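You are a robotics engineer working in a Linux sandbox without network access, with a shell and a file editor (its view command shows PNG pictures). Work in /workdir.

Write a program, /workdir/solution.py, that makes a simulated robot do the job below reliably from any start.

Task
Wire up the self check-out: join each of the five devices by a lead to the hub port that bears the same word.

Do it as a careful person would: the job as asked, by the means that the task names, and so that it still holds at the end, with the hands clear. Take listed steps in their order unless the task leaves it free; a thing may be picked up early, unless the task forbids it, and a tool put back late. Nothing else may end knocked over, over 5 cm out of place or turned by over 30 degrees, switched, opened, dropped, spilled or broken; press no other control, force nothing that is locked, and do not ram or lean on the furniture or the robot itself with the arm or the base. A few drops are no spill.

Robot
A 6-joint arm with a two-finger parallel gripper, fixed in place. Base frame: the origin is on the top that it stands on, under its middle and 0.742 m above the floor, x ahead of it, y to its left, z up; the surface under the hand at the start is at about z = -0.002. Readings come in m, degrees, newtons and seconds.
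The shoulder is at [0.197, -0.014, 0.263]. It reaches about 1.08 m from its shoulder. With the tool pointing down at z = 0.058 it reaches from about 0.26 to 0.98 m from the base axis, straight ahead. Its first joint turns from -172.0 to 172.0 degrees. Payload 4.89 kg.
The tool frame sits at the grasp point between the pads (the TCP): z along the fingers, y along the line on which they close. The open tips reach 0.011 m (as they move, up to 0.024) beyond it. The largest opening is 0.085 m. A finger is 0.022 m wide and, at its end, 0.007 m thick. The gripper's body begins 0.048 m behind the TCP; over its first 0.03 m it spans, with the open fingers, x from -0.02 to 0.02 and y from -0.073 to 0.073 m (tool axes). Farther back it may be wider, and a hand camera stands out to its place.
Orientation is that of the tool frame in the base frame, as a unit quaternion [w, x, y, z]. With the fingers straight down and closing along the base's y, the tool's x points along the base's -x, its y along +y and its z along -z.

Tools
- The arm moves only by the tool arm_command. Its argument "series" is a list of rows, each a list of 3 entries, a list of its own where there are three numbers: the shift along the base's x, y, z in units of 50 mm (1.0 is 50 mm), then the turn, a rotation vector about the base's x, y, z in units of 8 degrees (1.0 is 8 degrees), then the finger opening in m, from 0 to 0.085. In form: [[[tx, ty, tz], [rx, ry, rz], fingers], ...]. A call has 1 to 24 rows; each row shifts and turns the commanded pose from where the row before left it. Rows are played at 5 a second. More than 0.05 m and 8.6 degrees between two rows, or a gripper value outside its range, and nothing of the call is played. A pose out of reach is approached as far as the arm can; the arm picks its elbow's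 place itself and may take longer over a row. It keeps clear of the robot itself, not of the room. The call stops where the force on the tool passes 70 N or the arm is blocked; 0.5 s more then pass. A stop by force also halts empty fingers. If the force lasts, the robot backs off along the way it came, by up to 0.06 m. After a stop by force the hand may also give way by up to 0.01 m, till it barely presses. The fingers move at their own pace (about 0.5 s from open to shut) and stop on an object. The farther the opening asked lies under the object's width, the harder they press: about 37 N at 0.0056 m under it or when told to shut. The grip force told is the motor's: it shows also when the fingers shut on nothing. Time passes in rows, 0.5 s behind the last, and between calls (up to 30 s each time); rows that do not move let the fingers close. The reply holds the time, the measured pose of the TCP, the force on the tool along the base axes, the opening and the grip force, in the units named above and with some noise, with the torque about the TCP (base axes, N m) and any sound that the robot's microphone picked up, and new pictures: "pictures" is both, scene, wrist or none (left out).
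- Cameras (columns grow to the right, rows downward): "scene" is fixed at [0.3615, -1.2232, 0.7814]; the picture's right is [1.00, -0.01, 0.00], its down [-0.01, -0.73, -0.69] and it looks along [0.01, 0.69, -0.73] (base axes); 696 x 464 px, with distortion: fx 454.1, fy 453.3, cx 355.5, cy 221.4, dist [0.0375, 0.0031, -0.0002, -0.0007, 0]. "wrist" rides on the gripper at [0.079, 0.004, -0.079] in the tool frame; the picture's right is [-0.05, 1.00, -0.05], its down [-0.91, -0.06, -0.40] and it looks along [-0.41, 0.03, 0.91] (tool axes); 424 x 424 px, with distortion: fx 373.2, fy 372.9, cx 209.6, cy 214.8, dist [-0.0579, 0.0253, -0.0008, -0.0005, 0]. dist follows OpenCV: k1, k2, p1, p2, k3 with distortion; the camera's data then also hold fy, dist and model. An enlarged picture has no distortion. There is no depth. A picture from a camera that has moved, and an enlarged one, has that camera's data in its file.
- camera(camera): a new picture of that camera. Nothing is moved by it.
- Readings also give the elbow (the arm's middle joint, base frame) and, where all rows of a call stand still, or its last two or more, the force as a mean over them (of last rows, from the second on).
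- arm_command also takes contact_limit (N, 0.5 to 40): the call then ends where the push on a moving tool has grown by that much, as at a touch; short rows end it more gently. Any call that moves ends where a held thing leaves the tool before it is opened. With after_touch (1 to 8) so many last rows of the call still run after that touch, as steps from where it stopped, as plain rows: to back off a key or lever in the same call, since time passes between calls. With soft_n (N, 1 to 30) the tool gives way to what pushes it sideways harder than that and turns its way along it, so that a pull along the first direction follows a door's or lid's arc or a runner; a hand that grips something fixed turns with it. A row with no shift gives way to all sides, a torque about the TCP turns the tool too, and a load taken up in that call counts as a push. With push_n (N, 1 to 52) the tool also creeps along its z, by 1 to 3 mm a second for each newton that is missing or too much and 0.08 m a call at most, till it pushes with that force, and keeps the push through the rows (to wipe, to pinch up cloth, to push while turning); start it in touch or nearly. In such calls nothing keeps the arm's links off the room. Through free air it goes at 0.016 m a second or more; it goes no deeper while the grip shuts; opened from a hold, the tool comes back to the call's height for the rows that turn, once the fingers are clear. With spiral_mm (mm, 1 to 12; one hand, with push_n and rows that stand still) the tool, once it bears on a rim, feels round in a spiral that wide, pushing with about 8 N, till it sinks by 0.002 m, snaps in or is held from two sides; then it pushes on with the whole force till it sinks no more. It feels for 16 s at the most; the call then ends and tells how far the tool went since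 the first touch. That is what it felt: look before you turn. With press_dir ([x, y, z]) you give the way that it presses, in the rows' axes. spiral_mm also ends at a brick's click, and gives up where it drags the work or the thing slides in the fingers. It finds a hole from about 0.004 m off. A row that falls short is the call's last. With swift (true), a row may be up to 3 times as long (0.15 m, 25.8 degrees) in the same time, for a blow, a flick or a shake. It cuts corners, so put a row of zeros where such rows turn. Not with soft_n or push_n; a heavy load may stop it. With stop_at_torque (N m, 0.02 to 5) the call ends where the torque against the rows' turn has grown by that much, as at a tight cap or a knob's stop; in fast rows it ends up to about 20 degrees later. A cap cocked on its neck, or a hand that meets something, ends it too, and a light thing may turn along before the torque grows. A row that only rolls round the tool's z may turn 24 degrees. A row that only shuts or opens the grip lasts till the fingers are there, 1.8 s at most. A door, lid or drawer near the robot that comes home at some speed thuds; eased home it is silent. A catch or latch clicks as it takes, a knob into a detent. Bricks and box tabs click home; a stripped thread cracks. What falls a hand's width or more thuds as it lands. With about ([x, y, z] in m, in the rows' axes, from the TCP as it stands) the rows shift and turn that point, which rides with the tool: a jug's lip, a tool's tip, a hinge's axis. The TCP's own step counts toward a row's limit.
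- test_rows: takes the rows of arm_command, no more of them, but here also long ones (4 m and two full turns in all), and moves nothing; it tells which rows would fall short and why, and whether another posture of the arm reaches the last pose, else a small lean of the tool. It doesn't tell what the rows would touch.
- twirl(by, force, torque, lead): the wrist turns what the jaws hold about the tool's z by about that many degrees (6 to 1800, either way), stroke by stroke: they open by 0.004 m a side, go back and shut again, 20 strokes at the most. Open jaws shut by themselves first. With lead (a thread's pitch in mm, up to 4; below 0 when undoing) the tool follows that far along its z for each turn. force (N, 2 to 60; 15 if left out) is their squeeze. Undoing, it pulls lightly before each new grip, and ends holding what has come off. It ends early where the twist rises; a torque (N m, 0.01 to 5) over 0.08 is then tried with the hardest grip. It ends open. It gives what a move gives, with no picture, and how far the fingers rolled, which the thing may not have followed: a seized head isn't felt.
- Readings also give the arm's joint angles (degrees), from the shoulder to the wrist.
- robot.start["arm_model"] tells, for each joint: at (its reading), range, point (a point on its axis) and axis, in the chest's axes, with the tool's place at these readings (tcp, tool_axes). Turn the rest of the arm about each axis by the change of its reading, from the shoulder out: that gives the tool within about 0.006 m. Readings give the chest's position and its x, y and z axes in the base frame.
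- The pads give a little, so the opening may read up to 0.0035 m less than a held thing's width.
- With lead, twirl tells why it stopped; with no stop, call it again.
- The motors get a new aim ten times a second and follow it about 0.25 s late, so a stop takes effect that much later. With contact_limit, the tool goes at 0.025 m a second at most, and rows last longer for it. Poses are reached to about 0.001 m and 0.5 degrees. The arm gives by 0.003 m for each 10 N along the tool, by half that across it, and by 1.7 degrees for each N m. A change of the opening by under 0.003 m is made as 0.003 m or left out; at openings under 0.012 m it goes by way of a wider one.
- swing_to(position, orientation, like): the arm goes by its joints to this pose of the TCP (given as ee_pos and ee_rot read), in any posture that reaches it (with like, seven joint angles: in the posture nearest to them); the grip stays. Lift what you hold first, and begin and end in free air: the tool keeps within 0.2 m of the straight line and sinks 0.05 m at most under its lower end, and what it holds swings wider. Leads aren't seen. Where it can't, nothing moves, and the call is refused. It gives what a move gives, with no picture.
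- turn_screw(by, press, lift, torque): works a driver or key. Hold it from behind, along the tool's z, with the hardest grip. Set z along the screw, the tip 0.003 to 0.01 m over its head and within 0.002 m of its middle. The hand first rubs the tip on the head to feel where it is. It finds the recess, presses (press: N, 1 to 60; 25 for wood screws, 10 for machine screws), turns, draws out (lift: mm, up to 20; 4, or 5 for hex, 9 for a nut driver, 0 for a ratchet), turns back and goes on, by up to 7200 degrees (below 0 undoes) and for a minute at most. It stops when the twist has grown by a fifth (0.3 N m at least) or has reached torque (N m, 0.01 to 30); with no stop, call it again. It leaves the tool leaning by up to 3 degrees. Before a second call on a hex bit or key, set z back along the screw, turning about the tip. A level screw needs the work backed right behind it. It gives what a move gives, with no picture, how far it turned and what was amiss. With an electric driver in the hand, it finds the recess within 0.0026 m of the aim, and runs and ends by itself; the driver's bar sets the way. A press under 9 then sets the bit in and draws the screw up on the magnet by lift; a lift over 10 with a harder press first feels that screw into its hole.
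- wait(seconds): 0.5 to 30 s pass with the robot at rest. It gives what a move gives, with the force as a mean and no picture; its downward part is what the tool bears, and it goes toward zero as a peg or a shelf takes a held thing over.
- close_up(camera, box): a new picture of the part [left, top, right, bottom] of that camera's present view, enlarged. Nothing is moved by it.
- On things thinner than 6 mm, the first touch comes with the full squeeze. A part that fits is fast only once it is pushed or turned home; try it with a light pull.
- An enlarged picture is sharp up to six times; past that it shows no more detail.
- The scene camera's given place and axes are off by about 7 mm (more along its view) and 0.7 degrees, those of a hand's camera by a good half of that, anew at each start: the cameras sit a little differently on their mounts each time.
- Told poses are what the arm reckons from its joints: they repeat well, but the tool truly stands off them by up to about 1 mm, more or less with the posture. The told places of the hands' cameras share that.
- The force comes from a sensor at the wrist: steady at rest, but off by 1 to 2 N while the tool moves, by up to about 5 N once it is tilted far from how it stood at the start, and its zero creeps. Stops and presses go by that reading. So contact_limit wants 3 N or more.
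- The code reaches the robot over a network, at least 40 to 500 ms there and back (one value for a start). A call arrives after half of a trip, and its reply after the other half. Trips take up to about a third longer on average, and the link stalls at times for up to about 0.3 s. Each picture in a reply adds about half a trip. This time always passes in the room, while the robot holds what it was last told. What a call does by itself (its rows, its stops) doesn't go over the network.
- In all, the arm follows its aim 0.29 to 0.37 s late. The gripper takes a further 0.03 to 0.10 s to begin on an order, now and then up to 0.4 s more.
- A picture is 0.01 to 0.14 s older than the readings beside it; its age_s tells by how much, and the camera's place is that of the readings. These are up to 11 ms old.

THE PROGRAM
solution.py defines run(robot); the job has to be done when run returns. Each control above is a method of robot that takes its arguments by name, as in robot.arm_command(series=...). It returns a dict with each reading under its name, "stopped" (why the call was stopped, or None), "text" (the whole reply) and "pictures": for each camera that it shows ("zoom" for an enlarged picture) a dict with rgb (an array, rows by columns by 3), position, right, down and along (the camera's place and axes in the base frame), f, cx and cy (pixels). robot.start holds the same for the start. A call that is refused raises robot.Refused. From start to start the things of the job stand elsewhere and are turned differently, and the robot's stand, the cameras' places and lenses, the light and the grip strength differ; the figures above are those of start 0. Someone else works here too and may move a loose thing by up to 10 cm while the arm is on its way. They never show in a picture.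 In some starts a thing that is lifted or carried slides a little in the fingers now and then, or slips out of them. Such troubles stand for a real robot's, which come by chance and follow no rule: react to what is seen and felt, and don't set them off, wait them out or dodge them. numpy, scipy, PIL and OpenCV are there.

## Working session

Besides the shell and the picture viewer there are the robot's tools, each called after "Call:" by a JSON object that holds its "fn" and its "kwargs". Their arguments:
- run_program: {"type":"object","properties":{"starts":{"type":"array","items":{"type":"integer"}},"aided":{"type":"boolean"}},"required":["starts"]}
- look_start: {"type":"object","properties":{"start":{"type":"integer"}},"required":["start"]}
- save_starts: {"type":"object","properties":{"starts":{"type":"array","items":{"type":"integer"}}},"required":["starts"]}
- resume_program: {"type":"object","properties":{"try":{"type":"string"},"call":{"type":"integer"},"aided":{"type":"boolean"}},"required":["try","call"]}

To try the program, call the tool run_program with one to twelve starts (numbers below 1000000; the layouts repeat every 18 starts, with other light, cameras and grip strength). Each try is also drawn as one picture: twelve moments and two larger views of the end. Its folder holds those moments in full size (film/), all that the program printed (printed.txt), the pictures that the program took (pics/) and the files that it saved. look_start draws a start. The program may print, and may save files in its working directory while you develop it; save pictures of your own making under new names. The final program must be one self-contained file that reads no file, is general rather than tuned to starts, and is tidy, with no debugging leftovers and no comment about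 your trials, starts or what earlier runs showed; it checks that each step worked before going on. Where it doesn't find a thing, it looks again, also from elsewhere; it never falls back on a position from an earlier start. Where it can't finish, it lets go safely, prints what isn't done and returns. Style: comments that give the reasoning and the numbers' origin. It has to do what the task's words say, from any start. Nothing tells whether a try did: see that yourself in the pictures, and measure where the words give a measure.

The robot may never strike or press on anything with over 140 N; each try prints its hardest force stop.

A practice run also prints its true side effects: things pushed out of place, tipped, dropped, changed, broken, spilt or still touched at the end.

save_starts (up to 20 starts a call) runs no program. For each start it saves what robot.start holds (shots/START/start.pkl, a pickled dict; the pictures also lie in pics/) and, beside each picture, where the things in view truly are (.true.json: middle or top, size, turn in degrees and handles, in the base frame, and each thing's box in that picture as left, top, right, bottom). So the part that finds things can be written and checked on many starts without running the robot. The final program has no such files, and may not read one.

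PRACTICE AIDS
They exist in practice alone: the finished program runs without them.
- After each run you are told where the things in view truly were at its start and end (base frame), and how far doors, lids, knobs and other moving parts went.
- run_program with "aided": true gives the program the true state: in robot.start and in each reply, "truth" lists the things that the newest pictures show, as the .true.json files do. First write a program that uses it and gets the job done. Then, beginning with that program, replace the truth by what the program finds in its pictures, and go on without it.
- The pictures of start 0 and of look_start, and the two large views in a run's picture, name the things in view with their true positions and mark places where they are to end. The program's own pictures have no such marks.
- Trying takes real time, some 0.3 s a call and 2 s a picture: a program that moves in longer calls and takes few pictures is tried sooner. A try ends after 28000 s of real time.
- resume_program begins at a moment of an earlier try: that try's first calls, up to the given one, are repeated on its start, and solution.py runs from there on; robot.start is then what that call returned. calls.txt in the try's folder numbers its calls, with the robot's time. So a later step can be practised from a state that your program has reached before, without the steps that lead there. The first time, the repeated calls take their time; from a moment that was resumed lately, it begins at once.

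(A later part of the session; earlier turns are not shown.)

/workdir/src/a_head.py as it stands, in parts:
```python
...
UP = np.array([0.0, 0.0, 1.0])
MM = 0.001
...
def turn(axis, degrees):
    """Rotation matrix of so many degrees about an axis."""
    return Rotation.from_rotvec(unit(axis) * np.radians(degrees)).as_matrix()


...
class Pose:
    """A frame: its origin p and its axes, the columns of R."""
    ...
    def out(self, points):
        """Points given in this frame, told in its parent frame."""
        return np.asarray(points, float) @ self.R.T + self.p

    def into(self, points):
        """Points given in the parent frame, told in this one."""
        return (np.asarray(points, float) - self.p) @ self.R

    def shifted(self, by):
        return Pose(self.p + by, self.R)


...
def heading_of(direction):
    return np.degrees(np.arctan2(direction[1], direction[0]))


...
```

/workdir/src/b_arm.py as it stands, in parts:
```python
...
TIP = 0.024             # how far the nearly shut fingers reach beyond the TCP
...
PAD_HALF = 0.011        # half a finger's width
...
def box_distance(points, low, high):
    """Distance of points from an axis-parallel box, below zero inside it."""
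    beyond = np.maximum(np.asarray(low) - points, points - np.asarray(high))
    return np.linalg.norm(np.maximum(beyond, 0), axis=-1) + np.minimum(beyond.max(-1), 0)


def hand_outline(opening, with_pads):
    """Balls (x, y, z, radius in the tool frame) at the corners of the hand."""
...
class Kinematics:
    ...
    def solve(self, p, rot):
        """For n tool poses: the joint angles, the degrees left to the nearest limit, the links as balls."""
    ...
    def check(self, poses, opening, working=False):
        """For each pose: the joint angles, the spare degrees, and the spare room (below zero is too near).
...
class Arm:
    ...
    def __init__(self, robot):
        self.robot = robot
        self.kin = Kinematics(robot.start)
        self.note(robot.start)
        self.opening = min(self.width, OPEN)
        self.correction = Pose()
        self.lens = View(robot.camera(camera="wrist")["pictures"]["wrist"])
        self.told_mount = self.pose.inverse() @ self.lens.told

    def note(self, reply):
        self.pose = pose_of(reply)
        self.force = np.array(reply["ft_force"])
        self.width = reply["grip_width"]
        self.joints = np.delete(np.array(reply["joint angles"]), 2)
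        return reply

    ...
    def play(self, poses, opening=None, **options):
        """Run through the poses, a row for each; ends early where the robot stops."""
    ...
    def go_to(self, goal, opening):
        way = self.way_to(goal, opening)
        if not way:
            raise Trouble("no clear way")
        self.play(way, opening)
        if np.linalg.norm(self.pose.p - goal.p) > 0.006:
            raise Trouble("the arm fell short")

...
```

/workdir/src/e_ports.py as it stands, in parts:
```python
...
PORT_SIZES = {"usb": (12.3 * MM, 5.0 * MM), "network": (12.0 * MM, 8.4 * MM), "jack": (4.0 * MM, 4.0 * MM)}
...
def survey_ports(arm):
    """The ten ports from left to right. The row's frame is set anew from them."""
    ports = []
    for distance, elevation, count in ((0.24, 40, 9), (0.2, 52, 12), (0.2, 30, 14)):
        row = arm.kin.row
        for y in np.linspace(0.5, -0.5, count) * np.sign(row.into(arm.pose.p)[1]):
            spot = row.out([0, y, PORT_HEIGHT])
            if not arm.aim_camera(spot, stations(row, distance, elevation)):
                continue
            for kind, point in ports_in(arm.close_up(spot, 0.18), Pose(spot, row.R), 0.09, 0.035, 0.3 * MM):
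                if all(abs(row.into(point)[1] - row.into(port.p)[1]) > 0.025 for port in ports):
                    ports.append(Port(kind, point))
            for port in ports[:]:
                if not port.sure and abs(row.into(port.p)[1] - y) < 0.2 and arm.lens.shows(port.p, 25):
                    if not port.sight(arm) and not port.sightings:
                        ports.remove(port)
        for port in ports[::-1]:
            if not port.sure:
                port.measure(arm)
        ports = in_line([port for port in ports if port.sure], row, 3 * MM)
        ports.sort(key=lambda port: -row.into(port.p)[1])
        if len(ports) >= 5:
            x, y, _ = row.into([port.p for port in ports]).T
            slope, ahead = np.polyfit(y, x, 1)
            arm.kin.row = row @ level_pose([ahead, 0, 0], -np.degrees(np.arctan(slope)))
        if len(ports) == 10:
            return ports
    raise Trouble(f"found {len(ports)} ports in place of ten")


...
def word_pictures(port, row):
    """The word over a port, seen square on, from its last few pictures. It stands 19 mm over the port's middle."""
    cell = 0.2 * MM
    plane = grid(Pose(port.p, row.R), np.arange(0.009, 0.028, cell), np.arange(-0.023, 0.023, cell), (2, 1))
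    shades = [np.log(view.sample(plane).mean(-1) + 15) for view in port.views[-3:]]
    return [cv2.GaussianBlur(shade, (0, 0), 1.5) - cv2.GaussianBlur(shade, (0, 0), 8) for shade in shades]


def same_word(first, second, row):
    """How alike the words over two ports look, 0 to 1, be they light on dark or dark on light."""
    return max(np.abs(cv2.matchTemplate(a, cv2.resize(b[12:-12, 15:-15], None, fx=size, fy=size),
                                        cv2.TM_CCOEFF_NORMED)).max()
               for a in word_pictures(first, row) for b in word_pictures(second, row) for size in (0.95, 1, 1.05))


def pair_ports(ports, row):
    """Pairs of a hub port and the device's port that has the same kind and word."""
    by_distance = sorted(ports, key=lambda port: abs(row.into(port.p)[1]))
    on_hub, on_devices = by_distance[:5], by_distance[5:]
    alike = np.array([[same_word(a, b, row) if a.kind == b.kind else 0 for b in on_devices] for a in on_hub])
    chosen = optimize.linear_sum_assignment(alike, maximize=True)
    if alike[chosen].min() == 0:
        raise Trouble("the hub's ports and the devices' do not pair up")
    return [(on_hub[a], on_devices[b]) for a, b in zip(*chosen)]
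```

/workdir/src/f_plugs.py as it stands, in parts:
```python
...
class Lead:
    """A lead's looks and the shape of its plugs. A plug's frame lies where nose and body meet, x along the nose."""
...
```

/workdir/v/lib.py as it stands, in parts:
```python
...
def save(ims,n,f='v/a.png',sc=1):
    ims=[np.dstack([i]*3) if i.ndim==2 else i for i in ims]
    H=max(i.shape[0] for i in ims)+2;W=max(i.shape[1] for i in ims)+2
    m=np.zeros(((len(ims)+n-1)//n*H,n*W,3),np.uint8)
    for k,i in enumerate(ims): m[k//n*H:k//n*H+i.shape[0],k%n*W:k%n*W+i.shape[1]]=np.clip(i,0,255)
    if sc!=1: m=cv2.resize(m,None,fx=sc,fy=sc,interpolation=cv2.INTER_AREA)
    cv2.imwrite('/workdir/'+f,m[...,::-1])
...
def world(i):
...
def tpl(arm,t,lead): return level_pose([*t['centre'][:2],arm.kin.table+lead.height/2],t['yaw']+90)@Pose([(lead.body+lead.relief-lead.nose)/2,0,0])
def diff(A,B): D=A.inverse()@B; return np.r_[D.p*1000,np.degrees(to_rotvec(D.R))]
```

```bash
cd /workdir && python3 - <<'E'
p='src/e_ports.py'; s=open(p).read()
a=s.index("    return max(np.abs(cv2.matchTemplate"); b=s.index("def pair_ports")
s=s[:a]+'''    def alike(a, b):
        return max(np.abs(cv2.matchTemplate(a, cv2.resize(b[12:-12, 15:-15], None, fx=size, fy=size),
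                                            cv2.TM_CCOEFF_NORMED)).max() for size in (0.95, 1, 1.05))
    return np.median([alike(a, b) for a, b in itertools.product(word_pictures(first, row), word_pictures(second, row))])


'''+s[b:]
s=s.replace("row, 3 * MM)","row, 4 * MM)")
open(p,'w').write(s)
p='src/b_arm.py'; s=open(p).read()
s=s.replace("        self.play(way, opening)\n","        self.play(way + way[-1:], opening)      # the last row lets the arm come to rest for a picture\n")
s=s.replace("        self.width = reply[\"grip_width\"]\n","        self.width = reply[\"grip_width\"]\n        self.snaps += \"snap\" in reply.get(\"text\", \"\").partition(\"heard:\")[2]\n").replace("        self.note(robot.start)\n","        self.snaps = 0\n        self.note(robot.start)\n")
open(p,'w').write(s)
E
cat > src/g_grasp.py <<'E'


# ---------------------------------------------------------------- choosing a grip

DOWN = np.diag([-1.0, 1.0, -1.0])       # the tool in a plug's frame: fingers down its sides, the camera behind it
HOVER = 0.052                           # over a grip, from where the hand may travel


def side_grip(lead, lean, flip=0):
    """The tool's frame in that of a lying plug, the hand leaning back by so many degrees.

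    The pads end 1 mm over the plug's underside and 4.5 mm behind its shoulder, which has to meet the housing.
    """
    rot = turn((0, 1, 0), -lean) @ DOWN @ turn(UP, flip)
    tip = [-4.5 * MM - PAD_HALF * abs(rot[0, 0]), 0, -lead.height / 2 + 1 * MM + PAD_HALF * abs(rot[2, 0])]
    return Pose(tip - TIP * rot[:, 2], rot)


def corner_grip(lean, roll):
    """The same for a plug that stands out of a port, taken across two opposite edges with the hand rolled aside."""
    rot = turn((1, 0, 0), roll) @ turn((0, 1, 0), -lean) @ DOWN
    return Pose([-0.018, 0, 0] - 0.013 * rot[:, 2], rot)


def finger_points(opening):
    """Points all over the two fingers' ends, in the tool frame. They are 7 mm thick at the tip, then 13 mm."""
    section = [(0, 24), (3.5, 24), (7, 24), (7, 21), (10, 18), (13, 18), (13, 12), (13, 5), (0, 18), (0, 12), (0, 5)]
    return np.array([(x, side * (opening / 2 + y * MM), z * MM)
                     for x in np.linspace(-PAD_HALF, PAD_HALF, 7) for side in (-1, 1) for y, z in section])


def distance_from_plug(points, lead, plug):
    local = plug.into(points)
    nose = np.array(PORT_SIZES[lead.kind]) / 2
    return np.min([box_distance(local, lead.middle - lead.half, lead.middle + lead.half),
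                   box_distance(local, (0, *-nose), (lead.nose, *nose)),
                   box_distance(local, (-lead.body - lead.relief, 0, 0), (-lead.body, 0, 0)) - lead.radii.mean()])


def workable(kin, poses, opening=0.03):
    """Can the arm work through these poses, without its wrist flipping round between two of them?"""
    joints, spare, room = kin.check(poses, opening, working=True)
    return spare.min() > 2 and room.min() > 0 and np.abs(np.diff(joints, axis=0)).max(initial=0) < 60


def fits_port(kin, lead, frame, grip):
    """Can the arm bring a plug in this grip into the port with this frame, with 2 mm to spare on each side?"""
    return workable(kin, [frame @ Pose([x, y, 0]) @ grip
                          for x in (-lead.nose - 0.015, 0) for y in (-2 * MM, 2 * MM)])
E
cat > v/s8.py <<'E'
exec(open('v/lib.py').read())
PORT={'grey':(1,2),'black':(0,3),'yellow':(4,9),'blue':(5,8),'red':(6,7)}
def rng(l): return '%d..%d'%(min(l),max(l)) if l else '-'
for i in range(18):
    L,arm,ports,sc,T=world(i); row=arm.kin.row; kin=arm.kin
    PL=[(Lead(t['name'].split()[0],sc),t) for t in T]; PL=[(l,tpl(arm,t,l)) for l,t in PL]
    for n in LEADS:
        mine=sorted([x for x in PL if x[0].name==n],key=lambda x:-row.into(x[1].p)[1])
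        for (lead,P),k in zip(mine,PORT[n]):
            port=ports[k][1]; res={}
            for flip in (0,180):
                ls=range(-30,60,5)
                a=[l for l in ls if workable(kin,[P@side_grip(lead,l,flip),(P@side_grip(lead,l,flip)).shifted(HOVER*UP)])]
                b=[l for l in ls if fits_port(kin,lead,port,side_grip(lead,l,flip))]
                res[flip]=(a,b)
            pts=(P@side_grip(lead,25)).out(finger_points(lead.width+0.004))
            cl=min([distance_from_plug(pts,l,Q) for l,Q in PL if Q is not P]+[-row.into(pts)[:,0].max()])
            if not (25 in res[0][0] and 25 in res[0][1]) or cl<0.002:
                print(i,n,k,'pick',rng(res[0][0]),'port',rng(res[0][1]),'| flipped pick',rng(res[180][0]),'port',rng(res[180][1]),'clear %.1f'%(cl*1000),'' if set(res[0][0])&set(res[0][1]) else 'NO0')
E
python3 v/s8.py
```

```text
0 black 0 pick 0..10 port 10..15 | flipped pick - port - clear 24.7 
0 yellow 9 pick - port - | flipped pick - port - clear 109.2 NO0
1 black 0 pick 0..10 port 10..10 | flipped pick - port - clear 24.7 
1 yellow 4 pick -30..10 port 10..55 | flipped pick -30..10 port 25..55 clear 101.3 
1 yellow 9 pick - port 30..55 | flipped pick - port 30..55 clear 104.3 NO0
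2 blue 8 pick -30..20 port 10..35 | flipped pick -30..20 port 25..35 clear 38.1 
2 black 0 pick -5..45 port 40..55 | flipped pick -5..55 port 40..55 clear 71.9 
2 yellow 9 pick -30..-5 port 10..20 | flipped pick -20..10 port - clear 46.3 NO0
3 yellow 9 pick -30..-5 port - | flipped pick -10..-5 port - clear 84.8 NO0
4 blue 8 pick - port 10..35 | flipped pick - port 25..35 clear -0.6 NO0
4 black 0 pick 15..45 port - | flipped pick 15..55 port - clear 114.6 NO0
4 yellow 9 pick - port 10..35 | flipped pick - port - clear 168.8 NO0
5 blue 8 pick -30..0 port 10..35 | flipped pick -5..10 port 25..35 clear 47.5 NO0
5 black 0 pick - port 15..55 | flipped pick - port 25..55 clear 10.2 NO0
5 yellow 4 pick -25..45 port 10..55 | flipped pick 0..55 port 25..55 clear -3.2 
5 yellow 9 pick -30..-10 port 10..20 | flipped pick -30..-10 port - clear 62.0 NO0
6 red 7 pick -5..25 port 10..40 | flipped pick 5..25 port 25..40 clear 0.5 
6 yellow 9 pick -15..20 port - | flipped pick - port - clear 42.2 NO0
7 blue 5 pick -15..45 port 10..55 | flipped pick 5..55 port 25..55 clear -3.0 
7 black 0 pick - port 40..55 | flipped pick - port 40..55 clear 60.5 NO0
7 yellow 9 pick -30..5 port 10..25 | flipped pick -20..5 port - clear 59.2 NO0
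8 blue 5 pick -30..45 port 10..55 | flipped pick -5..55 port 25..55 clear -0.0 
8 black 0 pick -30..0 port 10..25 | flipped pick -5..0 port 25..25 clear 118.5 NO0
8 yellow 4 pick -30..45 port 10..55 | flipped pick 0..55 port 25..55 clear -2.1 
8 yellow 9 pick - port - | flipped pick - port - clear 15.3 NO0
9 grey 1 pick 0..35 port 10..15 | flipped pick 15..35 port - clear 21.7 
9 grey 2 pick 45..45 port 10..40 | flipped pick 45..55 port 25..40 clear -4.2 NO0
9 black 0 pick - port - | flipped pick - port - clear 17.8 NO0
10 black 3 pick - port 10..55 | flipped pick - port 25..55 clear -9.8 NO0
10 yellow 9 pick 10..15 port 10..30 | flipped pick 10..15 port 25..30 clear 98.4 
11 grey 1 pick -30..15 port 10..40 | flipped pick -30..15 port 25..40 clear 34.0 
11 black 0 pick -30..-5 port - | flipped pick -30..-5 port - clear 29.2 NO0
11 black 3 pick -25..45 port 10..55 | flipped pick 5..55 port 25..55 clear -1.2 
11 yellow 9 pick -10..45 port 35..55 | flipped pick -10..55 port 35..55 clear 149.9 
12 grey 1 pick -30..10 port 10..35 | flipped pick -5..10 port 25..35 clear 86.8 
12 blue 8 pick -5..45 port 10..55 | flipped pick 5..55 port 25..55 clear -1.0 
12 black 0 pick - port - | flipped pick - port - clear 92.2 NO0
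12 yellow 9 pick 0..45 port 30..55 | flipped pick 0..55 port 30..55 clear 122.0 
13 red 6 pick - port 10..55 | flipped pick - port 25..55 clear 8.5 NO0
13 yellow 9 pick - port - | flipped pick - port - clear 50.2 NO0
14 black 0 pick -30..-30 port - | flipped pick -30..-30 port - clear 72.6 NO0
14 yellow 9 pick 5..45 port - | flipped pick 10..55 port - clear 37.8 NO0
15 grey 2 pick -30..20 port 10..55 | flipped pick -30..20 port 25..55 clear 94.3 
15 black 0 pick -30..-25 port - | flipped pick - port - clear 131.5 NO0
15 black 3 pick 0..45 port 10..55 | flipped pick 10..55 port 25..55 clear -3.7 
15 yellow 4 pick -10..45 port 10..55 | flipped pick 5..55 port 25..55 clear 0.3 
15 yellow 9 pick 5..45 port - | flipped pick 5..55 port - clear 73.2 NO0
16 yellow 9 pick 0..15 port 10..25 | flipped pick 5..15 port 25..25 clear 41.8 
17 blue 8 pick -10..20 port 10..35 | flipped pick - port 25..35 clear 16.0 
17 black 0 pick 10..45 port 40..50 | flipped pick 10..55 port 40..50 clear 96.6 
17 yellow 9 pick -30..-10 port 10..20 | flipped pick -5..5 port - clear 29.9 NO0
```

```bash
cd /workdir && cat > v/why.py <<'E'
def why(self,pose,opening=0.03):
    p,rot=pose.p[None],pose.R[None]
    joints, spare, links = self.solve(p, rot)
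    outline = hand_outline(opening, with_pads=False)
    hand = p[:, None] + np.einsum("nij,kj->nki", rot, outline[:, :3])
    balls = np.concatenate([hand, links[:, 7:]], 1); local=self.row.into(balls)
    names=['fing']*4+['fing2']*4+['knuck']*4+['box']*4+['cam','body','flange']+['fore%d'%k for k in range(7)]+['end','centre']
    r=np.concatenate([outline[:, 3], [0.065] * 9]); r2=np.concatenate([outline[:, 3], [0.077] * 7, [0.06] * 2])
    D={'table':balls[...,2]-self.table-r-.004,'dev':box_distance(local, (0, -0.55, -1), (0.2, 0.55, 0.1))-r-.004,'aer':box_distance(local, (0.045, -0.55, -1), (0.2, 0.55, 0.17))-r-.004,'wall':0.27-local[...,0]-r-.004,
       'plate':box_distance(balls, (-0.14, -0.215, -1), (0.153, 0.14, 0.105))-r2-.008,'post':np.linalg.norm(balls[..., :2] - (-0.1, -0.146), axis=-1) - 0.035-r2-.008,'foot':box_distance(balls, self.pivot - 0.2 * UP, self.pivot) - 0.07-r2-.008}
    limbs = np.linalg.norm(hand[:, :, None] - links[:, None, :14], axis=-1)-(outline[:, 3, None] + np.repeat([0.085, 0.043], 7))-.008
    D['upper']=limbs[:,:,:7].min(2); D['forearm']=limbs[:,:,7:].min(2)
    return ('spare %.0f %s '%(spare[0],joints[0].round()) if spare[0]<2 else '')+' '.join('%s/%s %.0f'%(k,names[v[0].argmin()],v.min()*1000) for k,v in D.items() if v.min()<0)
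E
cat > v/s9.py <<'E'
exec(open('v/lib.py').read()); exec(open('v/why.py').read())
for i,k in ((3,9),(6,9),(9,0),(11,0),(12,0),(13,9),(14,0),(15,0),(0,4)):
    L,arm,ports,sc,T=world(i); lead=Lead('black' if k==0 else 'yellow',sc); port=ports[k][1]
    print(i,port.p,round(heading_of(port.R[:,0])))
    for flip,l in ((0,0),(0,5),(0,10),(0,20),(180,0),(180,10),(180,25)):
        print('   ',flip,l,' || '.join(why(arm.kin,port@Pose([x,0,0])@side_grip(lead,l,flip)) for x in (-lead.nose-0.015,0)))
E
python3 v/s9.py; python3 - <<'E'
exec(open('/workdir/v/lib.py').read())
ims=[]
for i in (9,13):
    ims.append(cv2.imread(glob.glob(f'/workdir/shots/{i}/pics/*scene.png')[0])[...,::-1])
save(ims,2,sc=0.9)
E
```

```text
3 [ 0.042 -0.448  0.032] -103
    0 0 post/fore2 -14 || dev/fing2 -8 post/fore1 -12
    0 5 post/fore2 -15 || dev/fing2 -3 post/fore1 -13
    0 10 post/fore3 -17 || post/fore2 -15
    0 20 post/fore3 -22 || post/fore0 -19
    180 0 aer/cam -26 post/fore2 -14 || spare 2 [-110.   22.  135.  158.   90.  173.] dev/fing2 -8 aer/cam -43 post/fore1 -12
    180 10 aer/cam -4 post/fore3 -17 || aer/cam -28 post/fore2 -15
    180 25 post/fore4 -24 || post/fore6 -20
6 [ 0.03  -0.436  0.038] -105
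    0 0 post/fore3 -21 || dev/fing2 -8 post/fore2 -19
    0 5 post/fore3 -23 || dev/fing2 -3 post/fore2 -21
    0 10 post/fore4 -25 || post/fore3 -23
    0 20 post/fore0 -29 || post/fore3 -27
    180 0 aer/cam -27 post/fore3 -21 || dev/fing2 -8 aer/cam -45 post/fore2 -19
    180 10 aer/cam -5 post/fore4 -25 || aer/cam -30 post/fore3 -23
    180 25 post/fore2 -33 || post/fore4 -30
9 [ 0.301 -0.122  0.033] 1
    0 0 spare -3 [-66.   7. 167. 174.  90. -67.] foot/fore6 -56 || spare 1 [-60.   9. 163. 172.  90. -61.] dev/fing2 -9 foot/fore6 -32
    0 5 spare -6 [-73.   7. 170. 179.  85. -74.] foot/fore6 -79 || spare -3 [-66.   9. 167. 178.  85. -67.] dev/fing2 -4 foot/fore6 -56
    0 10 spare -10 [-81.  10. 174. 185.  80. -82.] plate/cam -2 foot/fore6 -101 || spare -6 [-73.  11. 170. 184.  80. -73.] foot/fore6 -79
    0 20 spare -16 [-102.   -1.  180.  174.   71. -104.] plate/cam -21 foot/fore6 -126 upper/flange -32 || spare -16 [-90.  50. 180. 230.  70. -91.] plate/cam -17 foot/fore6 -122 upper/flange -25
    180 0 spare -3 [-66.   7. 167. 174.  90. 113.] aer/cam -31 foot/fore6 -56 || spare 1 [-60.   9. 163. 172.  90. 119.] dev/fing2 -9 aer/cam -43 foot/fore6 -32
    180 10 spare -10 [-81.  10. 174. 185.  80.  98.] aer/cam -9 foot/fore6 -101 || spare -6 [-73.  11. 170. 184.  80. 107.] aer/cam -28 foot/fore6 -79
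    180 25 spare -13 [-115.  -67.  177.   99.   68.   62.] foot/fore6 -115 upper/flange -55 || spare -16 [-100.    7.  180.  181.   66.   78.] foot/fore6 -133 upper/flange -26
11 [ 0.391 -0.119  0.037] 1
    0 0  || dev/fing2 -9
    0 5  || dev/fing2 -3
    0 10 foot/fore6 -14 || 
    0 20 spare -4 [-66.  20. 168. 196.  72. -66.] foot/fore6 -60 || spare 0 [-60.  21. 164. 194.  73. -60.] foot/fore6 -35
    180 0 aer/cam -31 || dev/fing2 -9 aer/cam -42
    180 10 aer/cam -8 foot/fore6 -14 || aer/cam -27
    180 25 spare -7 [-72.  29. 171. 207.  66. 108.] foot/fore6 -82 || spare -3 [-65.  27. 167. 205.  67. 115.] foot/fore6 -57
12 [ 0.367 -0.113  0.036] 3
    0 0  || dev/fing2 -9
    0 5 foot/fore6 -16 || dev/fing2 -3
    0 10 spare -0 [-60.  12. 164. 181.  81. -63.] foot/fore6 -40 || foot/fore6 -16
    0 20 spare -8 [-73.  21. 172. 198.  71. -75.] foot/fore6 -86 || spare -4 [-66.  21. 168. 196.  71. -67.] foot/fore6 -62
    180 0 aer/cam -30 || dev/fing2 -9 aer/cam -42
    180 10 spare -0 [-60.  12. 164. 181.  81. 117.] aer/cam -8 foot/fore6 -40 || aer/cam -27 foot/fore6 -16
    180 25 spare -11 [-80.  35. 175. 214.  65.  97.] foot/fore6 -108 || spare -7 [-72.  30. 171. 208.  66. 107.] foot/fore6 -84
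13 [ 0.075 -0.445  0.033] -99
    0 0 post/fore2 -1 || dev/fing2 -8
    0 5 post/fore2 -3 || dev/fing2 -3 post/fore1 -1
    0 10 post/fore3 -4 || post/fore1 -2
    0 20 post/fore6 -9 || post/fore0 -6
    180 0 aer/cam -26 post/fore2 -1 || dev/fing2 -8 aer/cam -42
    180 10 aer/cam -4 post/fore3 -4 || aer/cam -27 post/fore1 -2
    180 25 post/fore4 -12 || post/fore6 -8
14 [ 0.336 -0.156  0.038] 4
    0 0  || dev/fing2 -9
    0 5 foot/fore6 -20 || dev/fing2 -4
    0 10 spare -0 [-73.   9. 164. 176.  80. -76.] foot/fore6 -40 || foot/fore6 -20
    0 20 spare -6 [-86.  12. 170. 182.  70. -89.] plate/cam -5 foot/fore6 -76 || spare -3 [-78.  14. 167. 185.  70. -81.] foot/fore6 -59
    180 0 aer/cam -31 || dev/fing2 -9 aer/cam -43
    180 10 spare -0 [-73.   9. 164. 176.  80. 104.] aer/cam -9 foot/fore6 -40 || aer/cam -28 foot/fore6 -20
    180 25 spare -9 [-93.  15. 173. 184.  65.  83.] foot/fore6 -92 || spare -6 [-85.  18. 170. 189.  65.  92.] foot/fore6 -77
15 [ 0.353 -0.11   0.035] 9
    0 0 foot/fore6 -6 || dev/fing2 -8
    0 5 spare 1 [-58.  10. 163. 175.  85. -68.] foot/fore6 -28 || dev/fing2 -3 foot/fore6 -6
    0 10 spare -2 [-64.  11. 166. 180.  80. -74.] foot/fore6 -49 || spare 1 [-58.  12. 163. 179.  81. -67.] foot/fore6 -28
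    0 20 spare -8 [-78.  17. 172. 190.  70. -87.] foot/fore6 -89 || spare -5 [-70.  19. 169. 191.  70. -79.] foot/fore6 -70
    180 0 aer/cam -30 foot/fore6 -6 || dev/fing2 -8 aer/cam -42
    180 10 spare -2 [-64.  11. 166. 180.  80. 106.] aer/cam -8 foot/fore6 -49 || spare 1 [-58.  12. 163. 179.  81. 113.] aer/cam -27 foot/fore6 -28
    180 25 spare -11 [-86.  25. 175. 198.  65.  84.] foot/fore6 -107 || spare -8 [-77.  25. 172. 199.  65.  94.] foot/fore6 -89
0 [ 0.509 -0.433  0.038] 12
    0 0  || dev/fing2 -8
    0 5  || dev/fing2 -3
    0 10  || 
    0 20  || 
    180 0 aer/cam -26 || dev/fing2 -8 aer/cam -43
    180 10 aer/cam -4 || aer/cam -28
    180 25  || 
```

View /workdir/v/a.png

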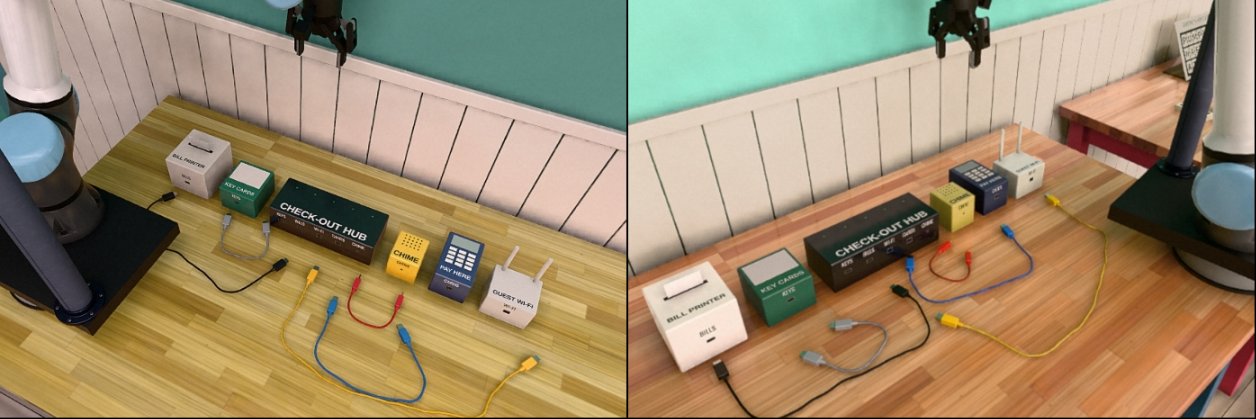

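```bash
cd /workdir; wc -l src/*.py dev/*.py v/*.py; cat src/a_head.py src/b_arm.py
```

```text
  126 src/a_head.py
  280 src/b_arm.py
   70 src/c_hub.py
   88 src/d_cal.py
  158 src/e_ports.py
  190 src/f_plugs.py
   49 src/g_grasp.py
   38 dev/base.py
   22 dev/e1.py
   31 dev/e2.py
   37 dev/e3.py
   18 dev/e4.py
   34 dev/e5.py
   17 dev/e6.py
   27 dev/e7.py
   29 dev/e8.py
   20 dev/log.py
    1 dev/model.py
    3 dev/state.py
   37 dev/x.py
   23 v/fake.py
   17 v/g.py
   58 v/lib.py
   11 v/mk.py
   14 v/mont.py
   10 v/s1.py
   21 v/s2.py
   19 v/s3.py
   28 v/s4.py
   30 v/s5.py
   20 v/s6.py
   12 v/s7.py
   19 v/s8.py
    6 v/s9.py
    6 v/sn.py
   29 v/t2.py
   18 v/t3.py
   29 v/t4.py
   19 v/t5.py
   10 v/t6.py
   20 v/t7.py
   19 v/t_cal.py
   12 v/t_hub.py
   10 v/tr.py
   26 v/tri.py
   13 v/why.py
 1774 total
import itertools

import cv2
import numpy as np
from scipy import ndimage, optimize, spatial
from scipy.spatial.transform import Rotation

UP = np.array([0.0, 0.0, 1.0])
MM = 0.001


# ---------------------------------------------------------------- geometry

def unit(v):
    v = np.asarray(v, float)
    return v / np.linalg.norm(v, axis=-1, keepdims=True)


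def turn(axis, degrees):
    """Rotation matrix of so many degrees about an axis."""
    return Rotation.from_rotvec(unit(axis) * np.radians(degrees)).as_matrix()


def from_rotvec(v):
    return Rotation.from_rotvec(v).as_matrix()


def to_rotvec(rot):
    return Rotation.from_matrix(rot).as_rotvec()


def angle_between(a, b):
    return np.degrees(np.arccos(np.clip(unit(a) @ unit(b), -1, 1)))


class Pose:
    """A frame: its origin p and its axes, the columns of R."""

    def __init__(self, p=(0, 0, 0), rot=np.eye(3)):
        self.p, self.R = np.array(p, float), np.array(rot, float)

    def __matmul__(self, other):
        return Pose(self.p + self.R @ other.p, self.R @ other.R)

    def inverse(self):
        return Pose(-self.R.T @ self.p, self.R.T)

    def out(self, points):
        """Points given in this frame, told in its parent frame."""
        return np.asarray(points, float) @ self.R.T + self.p

    def into(self, points):
        """Points given in the parent frame, told in this one."""
        return (np.asarray(points, float) - self.p) @ self.R

    def shifted(self, by):
        return Pose(self.p + by, self.R)


def level_pose(p, heading):
    """A frame with z up whose x points along the heading (degrees)."""
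    return Pose(p, turn(UP, heading))


def heading_of(direction):
    return np.degrees(np.arctan2(direction[1], direction[0]))


def pose_of(reply):
    w, x, y, z = reply["ee_rot"]
    return Pose(reply["ee_pos"], Rotation.from_quat([x, y, z, w]).as_matrix())


def grid(frame, first, second, axes=(0, 1)):
    """Base-frame points of a grid laid along two axes of a frame."""
    return (frame.p + np.asarray(first)[:, None, None] * frame.R[:, axes[0]]
            + np.asarray(second)[None, :, None] * frame.R[:, axes[1]])


class View:
    """A picture with the camera that took it."""

    def __init__(self, picture, correction=Pose()):
        self.rgb = picture["rgb"].astype(np.float32)
        self.focal = np.array([picture["f"], picture.get("fy", picture["f"])])
        self.centre = np.array([picture["cx"], picture["cy"]])
        self.dist = np.array(picture.get("dist", np.zeros(5)), float)
        axes = np.column_stack([picture[k] for k in ("right", "down", "along")])
        self.told = Pose(picture["position"], Rotation.from_matrix(axes).as_matrix())
        self.pose = self.told @ correction
        self.fingers = np.zeros(self.rgb.shape[:2], np.uint8)

    def project(self, points):
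        """Pixels (column, row) of points; far outside for those not in front of the lens."""
        local = self.pose.into(points)
        depth = np.maximum(local[..., 2], 1e-6)
        x, y = local[..., 0] / depth, local[..., 1] / depth
        k1, k2, p1, p2, k3 = self.dist
        r2 = np.minimum(x * x + y * y, 1.2)     # the lens model holds inside the picture only
        gain = 1 + r2 * (k1 + r2 * (k2 + r2 * k3))
        x, y = np.clip(x, -9, 9), np.clip(y, -9, 9)
        bent = np.stack([x * gain + 2 * p1 * x * y + p2 * (r2 + 2 * x * x),
                         y * gain + 2 * p2 * x * y + p1 * (r2 + 2 * y * y)], -1)
        return bent * self.focal + self.centre

    def local_rays(self, pixels):
        """Unit directions of pixels in the camera's own frame."""
        flat = (np.reshape(pixels, (-1, 1, 2)) - self.centre) / self.focal
        flat = cv2.undistortPoints(flat, np.eye(3), self.dist)[:, 0]
        return unit(np.column_stack([flat, np.ones(len(flat))]))

    def shows(self, points, margin=0):
        pixels = self.project(points)
        size = np.array(self.rgb.shape[1::-1])
        return np.all((pixels >= margin) & (pixels <= size - 1 - margin), -1)

    def sees(self, points):
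        """Which of a 2-D array of points are in the picture and not where the fingers are."""
        return self.shows(points, 3) & (self.sample(points, self.fingers) == 0)

    def sample(self, points, image=None):
        """The picture (or an image made from it) at a 2-D array of points."""
        return cv2.remap(self.rgb if image is None else image,
                         self.project(points).astype(np.float32), None,
                         cv2.INTER_LINEAR, borderMode=cv2.BORDER_REPLICATE)


# ---------------------------------------------------------------- the arm

OPEN = 0.085
TIP = 0.024             # how far the nearly shut fingers reach beyond the TCP
LEAD_ROOM = 0.03        # the empty hand travels at least this far over the table, clear of the leads
PAD_HALF = 0.011        # half a finger's width


class Trouble(Exception):
    """A step did not work."""


def box_distance(points, low, high):
    """Distance of points from an axis-parallel box, below zero inside it."""
    beyond = np.maximum(np.asarray(low) - points, points - np.asarray(high))
    return np.linalg.norm(np.maximum(beyond, 0), axis=-1) + np.minimum(beyond.max(-1), 0)


def hand_outline(opening, with_pads):
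    """Balls (x, y, z, radius in the tool frame) at the corners of the hand."""
    gap = opening / 2
    corners = [(0.014, gap + 0.028, -0.018, 0), (0.02, gap + 0.01, -0.035, 0), (0.008, 0.068, -0.065, 0.005)]
    if with_pads:
        corners.append((PAD_HALF, gap + 0.007, TIP, 0))
    balls = [(a * x, b * y, z, r) for x, y, z, r in corners for a in (-1, 1) for b in (-1, 1)]
    balls += [(-0.054, y, z, 0) for y in (-0.018, 0.018) for z in (-0.083, -0.122)]
    return np.array(balls + [(0.086, 0, -0.097, 0.025), (0, 0, -0.125, 0.04), (0, 0, -0.18, 0.042)])


class Kinematics:
    """Closed-form joint angles of the arm (elbow up, wrist as at the start) and its clearance."""

    def __init__(self, start):
        model = start["arm_model"]
        point = np.array(model["point"]) + start["chest position"]
        across = np.array(model["axis"][1])
        self.pivot = point[0]
        self.upper_side, self.fore_side, self.wrist_side = (point[[1, 3, 5]] - point[0]) @ across
        self.upper = np.linalg.norm(np.cross(point[3] - point[1], across))
        self.fore = np.linalg.norm(point[4] - point[3])
        self.wrist, self.hand = np.abs(np.array(model["axis"][5:]) @ np.subtract(model["tcp"], model["point"][5]))
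        self.ranges = np.delete(np.array(model["range"]), 2, 0)
        self.table = 0.0
        self.row = None

    def solve(self, p, rot):
        """For n tool poses: the joint angles, the degrees left to the nearest limit, the links as balls."""
        z = rot[:, :, 2]
        centre = p - self.hand * z - self.pivot
        radius = np.hypot(centre[:, 0], centre[:, 1])
        swing = np.arctan2(centre[:, 1], centre[:, 0]) - np.arcsin(np.minimum(self.wrist_side / radius, 1))
        ahead = np.stack([np.cos(swing), np.sin(swing), 0 * swing], -1)
        across = np.cross(UP, ahead)
        sideways = np.sum(z * across, -1)
        axis = unit(np.cross(z, across))
        end = centre - self.wrist * axis
        out, high = np.sum(end * ahead, -1), end[:, 2]
        cosine = (out ** 2 + high ** 2 - self.upper ** 2 - self.fore ** 2) / (2 * self.upper * self.fore)
        bend = np.arccos(np.clip(cosine, -1, 1))
        lift = np.arctan2(out, high) - np.arctan2(self.fore * np.sin(bend), self.upper + self.fore * np.cos(bend))
        nod = lift + bend + np.arctan2(axis[:, 2], np.sum(axis * ahead, -1))
        roll = np.arctan2(np.sum(rot[:, :, 1] * axis, -1), -np.sum(rot[:, :, 0] * axis, -1))
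        joints = np.degrees(np.stack([swing, lift, bend, nod, np.arccos(sideways), roll], -1))
        spare = np.minimum(joints - self.ranges[:, 0], self.ranges[:, 1] - joints).min(-1)
        # Near its three singular postures the arm follows badly: those count as limits too.
        spare = np.min([spare, joints[:, 2] - 12, 70 - np.abs(joints[:, 4] - 90),
                        (radius - self.wrist_side - 0.03) * 500], 0)

        elbow = self.upper * (np.sin(lift)[:, None] * ahead + np.cos(lift)[:, None] * UP)
        forearm_end = end + (self.fore_side - self.wrist_side) * across
        forearm_start = elbow + self.fore_side * across
        upper_arm = [self.upper_side * across + k * elbow for k in np.linspace(0, 1, 7)]
        forearm = [forearm_start + k * (forearm_end - forearm_start) for k in np.linspace(0, 1, 7)]
        return joints, spare, np.stack(upper_arm + forearm + [end, centre], 1) + self.pivot

    def forward(self, joints):
        """Tool places and axes for n sets of joint angles."""
        swing, lift, bend, nod, tilt, roll = np.radians(joints).T[..., None]
        ahead = np.hstack([np.cos(swing), np.sin(swing), 0 * swing])
        across = np.cross(UP, ahead)

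        def leaning(angle):
            return np.sin(angle) * ahead + np.cos(angle) * UP
        axis = leaning(lift + bend - nod + np.pi / 2)
        z = np.sin(tilt) * np.cross(across, axis) + np.cos(tilt) * across
        x = -np.cos(roll) * axis - np.sin(roll) * np.cross(z, axis)
        p = (self.pivot + self.wrist_side * across + self.upper * leaning(lift) + self.fore * leaning(lift + bend)
             + self.wrist * axis + self.hand * z)
        return p, np.stack([x, np.cross(z, x), z], -1)

    def joint_way(self, start, goal):
        """Tool poses, each one row from the last, while all joints turn evenly."""
        count = 1
        while True:
            p, rot = self.forward(np.linspace(start, goal, count + 1))
            spins = np.linalg.norm(to_rotvec(rot[1:] @ rot[:-1].swapaxes(1, 2)), axis=1)
            longest = max(np.linalg.norm(np.diff(p, axis=0), axis=1).max() / 0.048, np.degrees(spins.max()) / 8.3,
                          np.abs(goal - start).max() / count / 12)
            if longest <= 1:
                return [Pose(*pair) for pair in zip(p[1:], rot[1:])]
            count = int(count * longest) + 1

    def check(self, poses, opening, working=False):
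        """For each pose: the joint angles, the spare degrees, and the spare room (below zero is too near).

        A travelling hand keeps 20 mm from the room and stays over the leads. A working one may come within
        4 mm, and its pads are the caller's business.
        """
        p, rot = np.array([pose.p for pose in poses]), np.array([pose.R for pose in poses])
        joints, spare, links = self.solve(p, rot)
        outline = hand_outline(opening, with_pads=not working)
        hand = p[:, None] + np.einsum("nij,kj->nki", rot, outline[:, :3])
        balls = np.concatenate([hand, links[:, 7:]], 1)

        room = [balls[..., 2] - self.table - (0 if working else LEAD_ROOM)]
        if self.row is not None:
            local = self.row.into(balls)
            room += [box_distance(local, (0, -0.55, -1), (0.2, 0.55, 0.1)),             # the devices
                     box_distance(local, (0.045, -0.55, -1), (0.2, 0.55, 0.17)),        # aerials, paper
                     0.27 - local[..., 0]]                                              # the wall
        room = np.min(room, 0) - np.concatenate([outline[:, 3], [0.065] * 9]) - (0.004 if working else 0.02)

        # The robot's own parts, as large as test_rows shows that it takes them, and 8 mm more.
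        stand = np.min([box_distance(balls, (-0.14, -0.215, -1), (0.153, 0.14, 0.105)),         # its plate
                        np.linalg.norm(balls[..., :2] - (-0.1, -0.146), axis=-1) - 0.035,       # the post on it
                        box_distance(balls, self.pivot - 0.2 * UP, self.pivot) - 0.07], 0)      # the arm's foot
        stand -= np.concatenate([outline[:, 3], [0.077] * 7, [0.06] * 2])
        limbs = np.linalg.norm(hand[:, :, None] - links[:, None, :14], axis=-1)
        limbs -= outline[:, 3, None] + np.repeat([0.085, 0.043], 7)
        return joints, spare, np.min([room.min(1), stand.min(1) - 0.008, limbs.min((1, 2)) - 0.008], 0)


def straight(start, goal, step=0.04, degrees=7.5):
    """Poses along the straight way, without the start."""
    spin = to_rotvec(goal.R @ start.R.T)
    count = int(max(np.linalg.norm(goal.p - start.p) / step, np.degrees(np.linalg.norm(spin)) / degrees)) + 1
    parts = np.arange(1, count + 1)[:, None] / count
    return [Pose(p, rot @ start.R) for p, rot in zip(start.p + parts * (goal.p - start.p), from_rotvec(parts * spin))]


def through(poses, **pace):
    """Poses along straight ways from the first pose through the others."""
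    return [pose for a, b in zip(poses, poses[1:]) for pose in straight(a, b, **pace)]


class Arm:
    """Moves the robot and takes its pictures."""

    def __init__(self, robot):
        self.robot = robot
        self.kin = Kinematics(robot.start)
        self.snaps = 0
        self.note(robot.start)
        self.opening = min(self.width, OPEN)
        self.correction = Pose()
        self.lens = View(robot.camera(camera="wrist")["pictures"]["wrist"])
        self.told_mount = self.pose.inverse() @ self.lens.told

    def note(self, reply):
        self.pose = pose_of(reply)
        self.force = np.array(reply["ft_force"])
        self.width = reply["grip_width"]
        self.snaps += "snap" in reply.get("text", "").partition("heard:")[2]
        self.joints = np.delete(np.array(reply["joint angles"]), 2)
        return reply

    @property
    def mount(self):
        return self.told_mount @ self.correction

    def play(self, poses, opening=None, **options):
        """Run through the poses, a row for each; ends early where the robot stops."""
        self.opening = self.opening if opening is None else opening
        rows = [[((b.p - a.p) / 0.05).tolist(), (np.degrees(to_rotvec(b.R @ a.R.T)) / 8).tolist(), float(self.opening)]
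                for a, b in zip([self.pose] + poses, poses)]
        for first in range(0, len(rows), 24):
            reply = self.note(self.robot.arm_command(series=rows[first:first + 24], **options))
            if reply["stopped"]:
                break
        return reply

    def line(self, goal, step=0.04, **options):
        return self.play(straight(self.pose, goal, step), **options)

    def shift(self, by, step=0.04, **options):
        return self.line(self.pose.shifted(by), step, **options)

    def grip(self, opening):
        return self.play([self.pose], opening)

    def settle_at(self, goal):
        """Take out the millimetre by which a long move misses."""
        for _ in range(2):
            if (np.linalg.norm(goal.p - self.pose.p) > 0.25 * MM
                    or np.degrees(np.linalg.norm(to_rotvec(goal.R @ self.pose.R.T))) > 0.25):
                self.line(goal)

    def way_to(self, goal, opening):
        """A clear way for the empty hand, by the joints: direct, else with the shoulder and elbow raised."""
        (here, there), _, at_ends = self.kin.check([self.pose, goal], opening)
        for shoulder, elbow in ((0, 0), (4, 0), (4, 8), (12, 0), (0, 20), (12, 15), (-10, 35), (25, 10), (10, 40)):
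            raised = np.array([0, -shoulder, -elbow, -shoulder - elbow, 0, 0])
            for stops in ([here, (here + there) / 2 + raised, there], [here, here + raised, there + raised, there]):
                way = [pose for pair in zip(stops, stops[1:]) for pose in self.kin.joint_way(*pair)]
                if self.kin.check(way, opening)[2].min() > min(at_ends.min(), 0.003) - 0.003:
                    return way
        return None

    def go_to(self, goal, opening):
        way = self.way_to(goal, opening)
        if not way:
            raise Trouble("no clear way")
        self.play(way + way[-1:], opening)      # the last row lets the arm come to rest for a picture
        if np.linalg.norm(self.pose.p - goal.p) > 0.006:
            raise Trouble("the arm fell short")

    def aim_camera(self, target, stations, rolls=range(0, 360, 20), opening=OPEN):
        """Aim the hand camera at a point, if it can be done. Stations are (offset of the camera from the point, cost)."""
        poses, costs = [], []
        hand = self.mount.inverse()
        spins = [Pose(rot=turn(UP, roll)) @ hand for roll in rolls]
        for offset, cost in stations:
            along = -unit(offset)
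            right = unit(np.cross(self.kin.row.R[:, 0] + 0.5 * UP, along))
            camera = Pose(target + offset, np.column_stack([right, np.cross(along, right), along]))
            poses += [camera @ spin for spin in spins]
            costs += [cost] * len(spins)
        joints, spare, clearance = self.kin.check(poses, opening)
        travel = np.abs(joints - self.joints)
        costs = np.array(costs) + (travel.max(1) + travel.mean(1)) / 200
        downward = np.array([pose.R[2, 2] < -0.3 for pose in poses])
        usable = np.flatnonzero((spare > 4) & (clearance > 0) & downward)
        for index in usable[np.argsort(costs[usable])][:8]:
            try:
                self.go_to(poses[index], opening)
                return True
            except Trouble:
                continue
        return False

    def scene_picture(self):
        return View(self.robot.camera(camera="scene")["pictures"]["scene"])

    def hand_view(self, picture):
        """A picture of the hand camera, with the fingers marked in it."""
        view = View(picture, self.correction)
        tip = np.interp(self.width, (0.02, 0.05, OPEN), (TIP, 0.021, 0.011))
        for side in (-1, 1):
            corners = [(x, side * (self.width / 2 + y), z) for x in (-PAD_HALF, PAD_HALF)
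                       for y, z in ((0, tip), (0.007, tip), (0.013, tip - 0.006), (0, -0.03), (0.03, -0.02))]
            cv2.fillConvexPoly(view.fingers, cv2.convexHull(view.project(self.pose.out(corners)).astype(np.int32)), 255)
        view.fingers = ndimage.maximum_filter(view.fingers, 2 * int(view.focal[0] / 200) + 1)       # 0.6 mm more
        return view

    def picture(self):
        return self.hand_view(self.robot.camera(camera="wrist")["pictures"]["wrist"])

    def close_up(self, target, width):
        """An enlarged picture of about so many metres round a point."""
        self.lens.pose = self.pose @ self.mount
        size = self.lens.rgb.shape[0]
        half = int(np.clip(self.lens.focal[0] * width / 2 / self.lens.pose.into(target)[2], size / 12, size / 2))
        u, v = np.clip(self.lens.project(target), half, size - half).astype(int).tolist()
        reply = self.robot.close_up(camera="wrist", box=[u - half, v - half, u + half, v + half])
        return self.hand_view(reply["pictures"]["zoom"])


def stations(frame, distance, elevation, bearing=0):
    """Camera places round the wanted one; bearing 0 looks along the frame's x. Costs grow with the deviation."""
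    def offset(rise, side):
        return frame.R @ turn(UP, side) @ [-np.cos(np.radians(rise)), 0, np.sin(np.radians(rise))]
    wanted = offset(elevation, bearing)
    found = []
    for rise, side, stretch in itertools.product((-30, -20, -10, 0, 10, 20), (0, -15, 15, -30, 30, -60, 60, -90, 90),
                                                 (1, 0.8, 1.25, 1.6)):
        direction = offset(elevation + rise, bearing + side)
        found.append((direction * distance * stretch, angle_between(direction, wanted) / 15 + 2 * abs(stretch - 1)))
    return found
```

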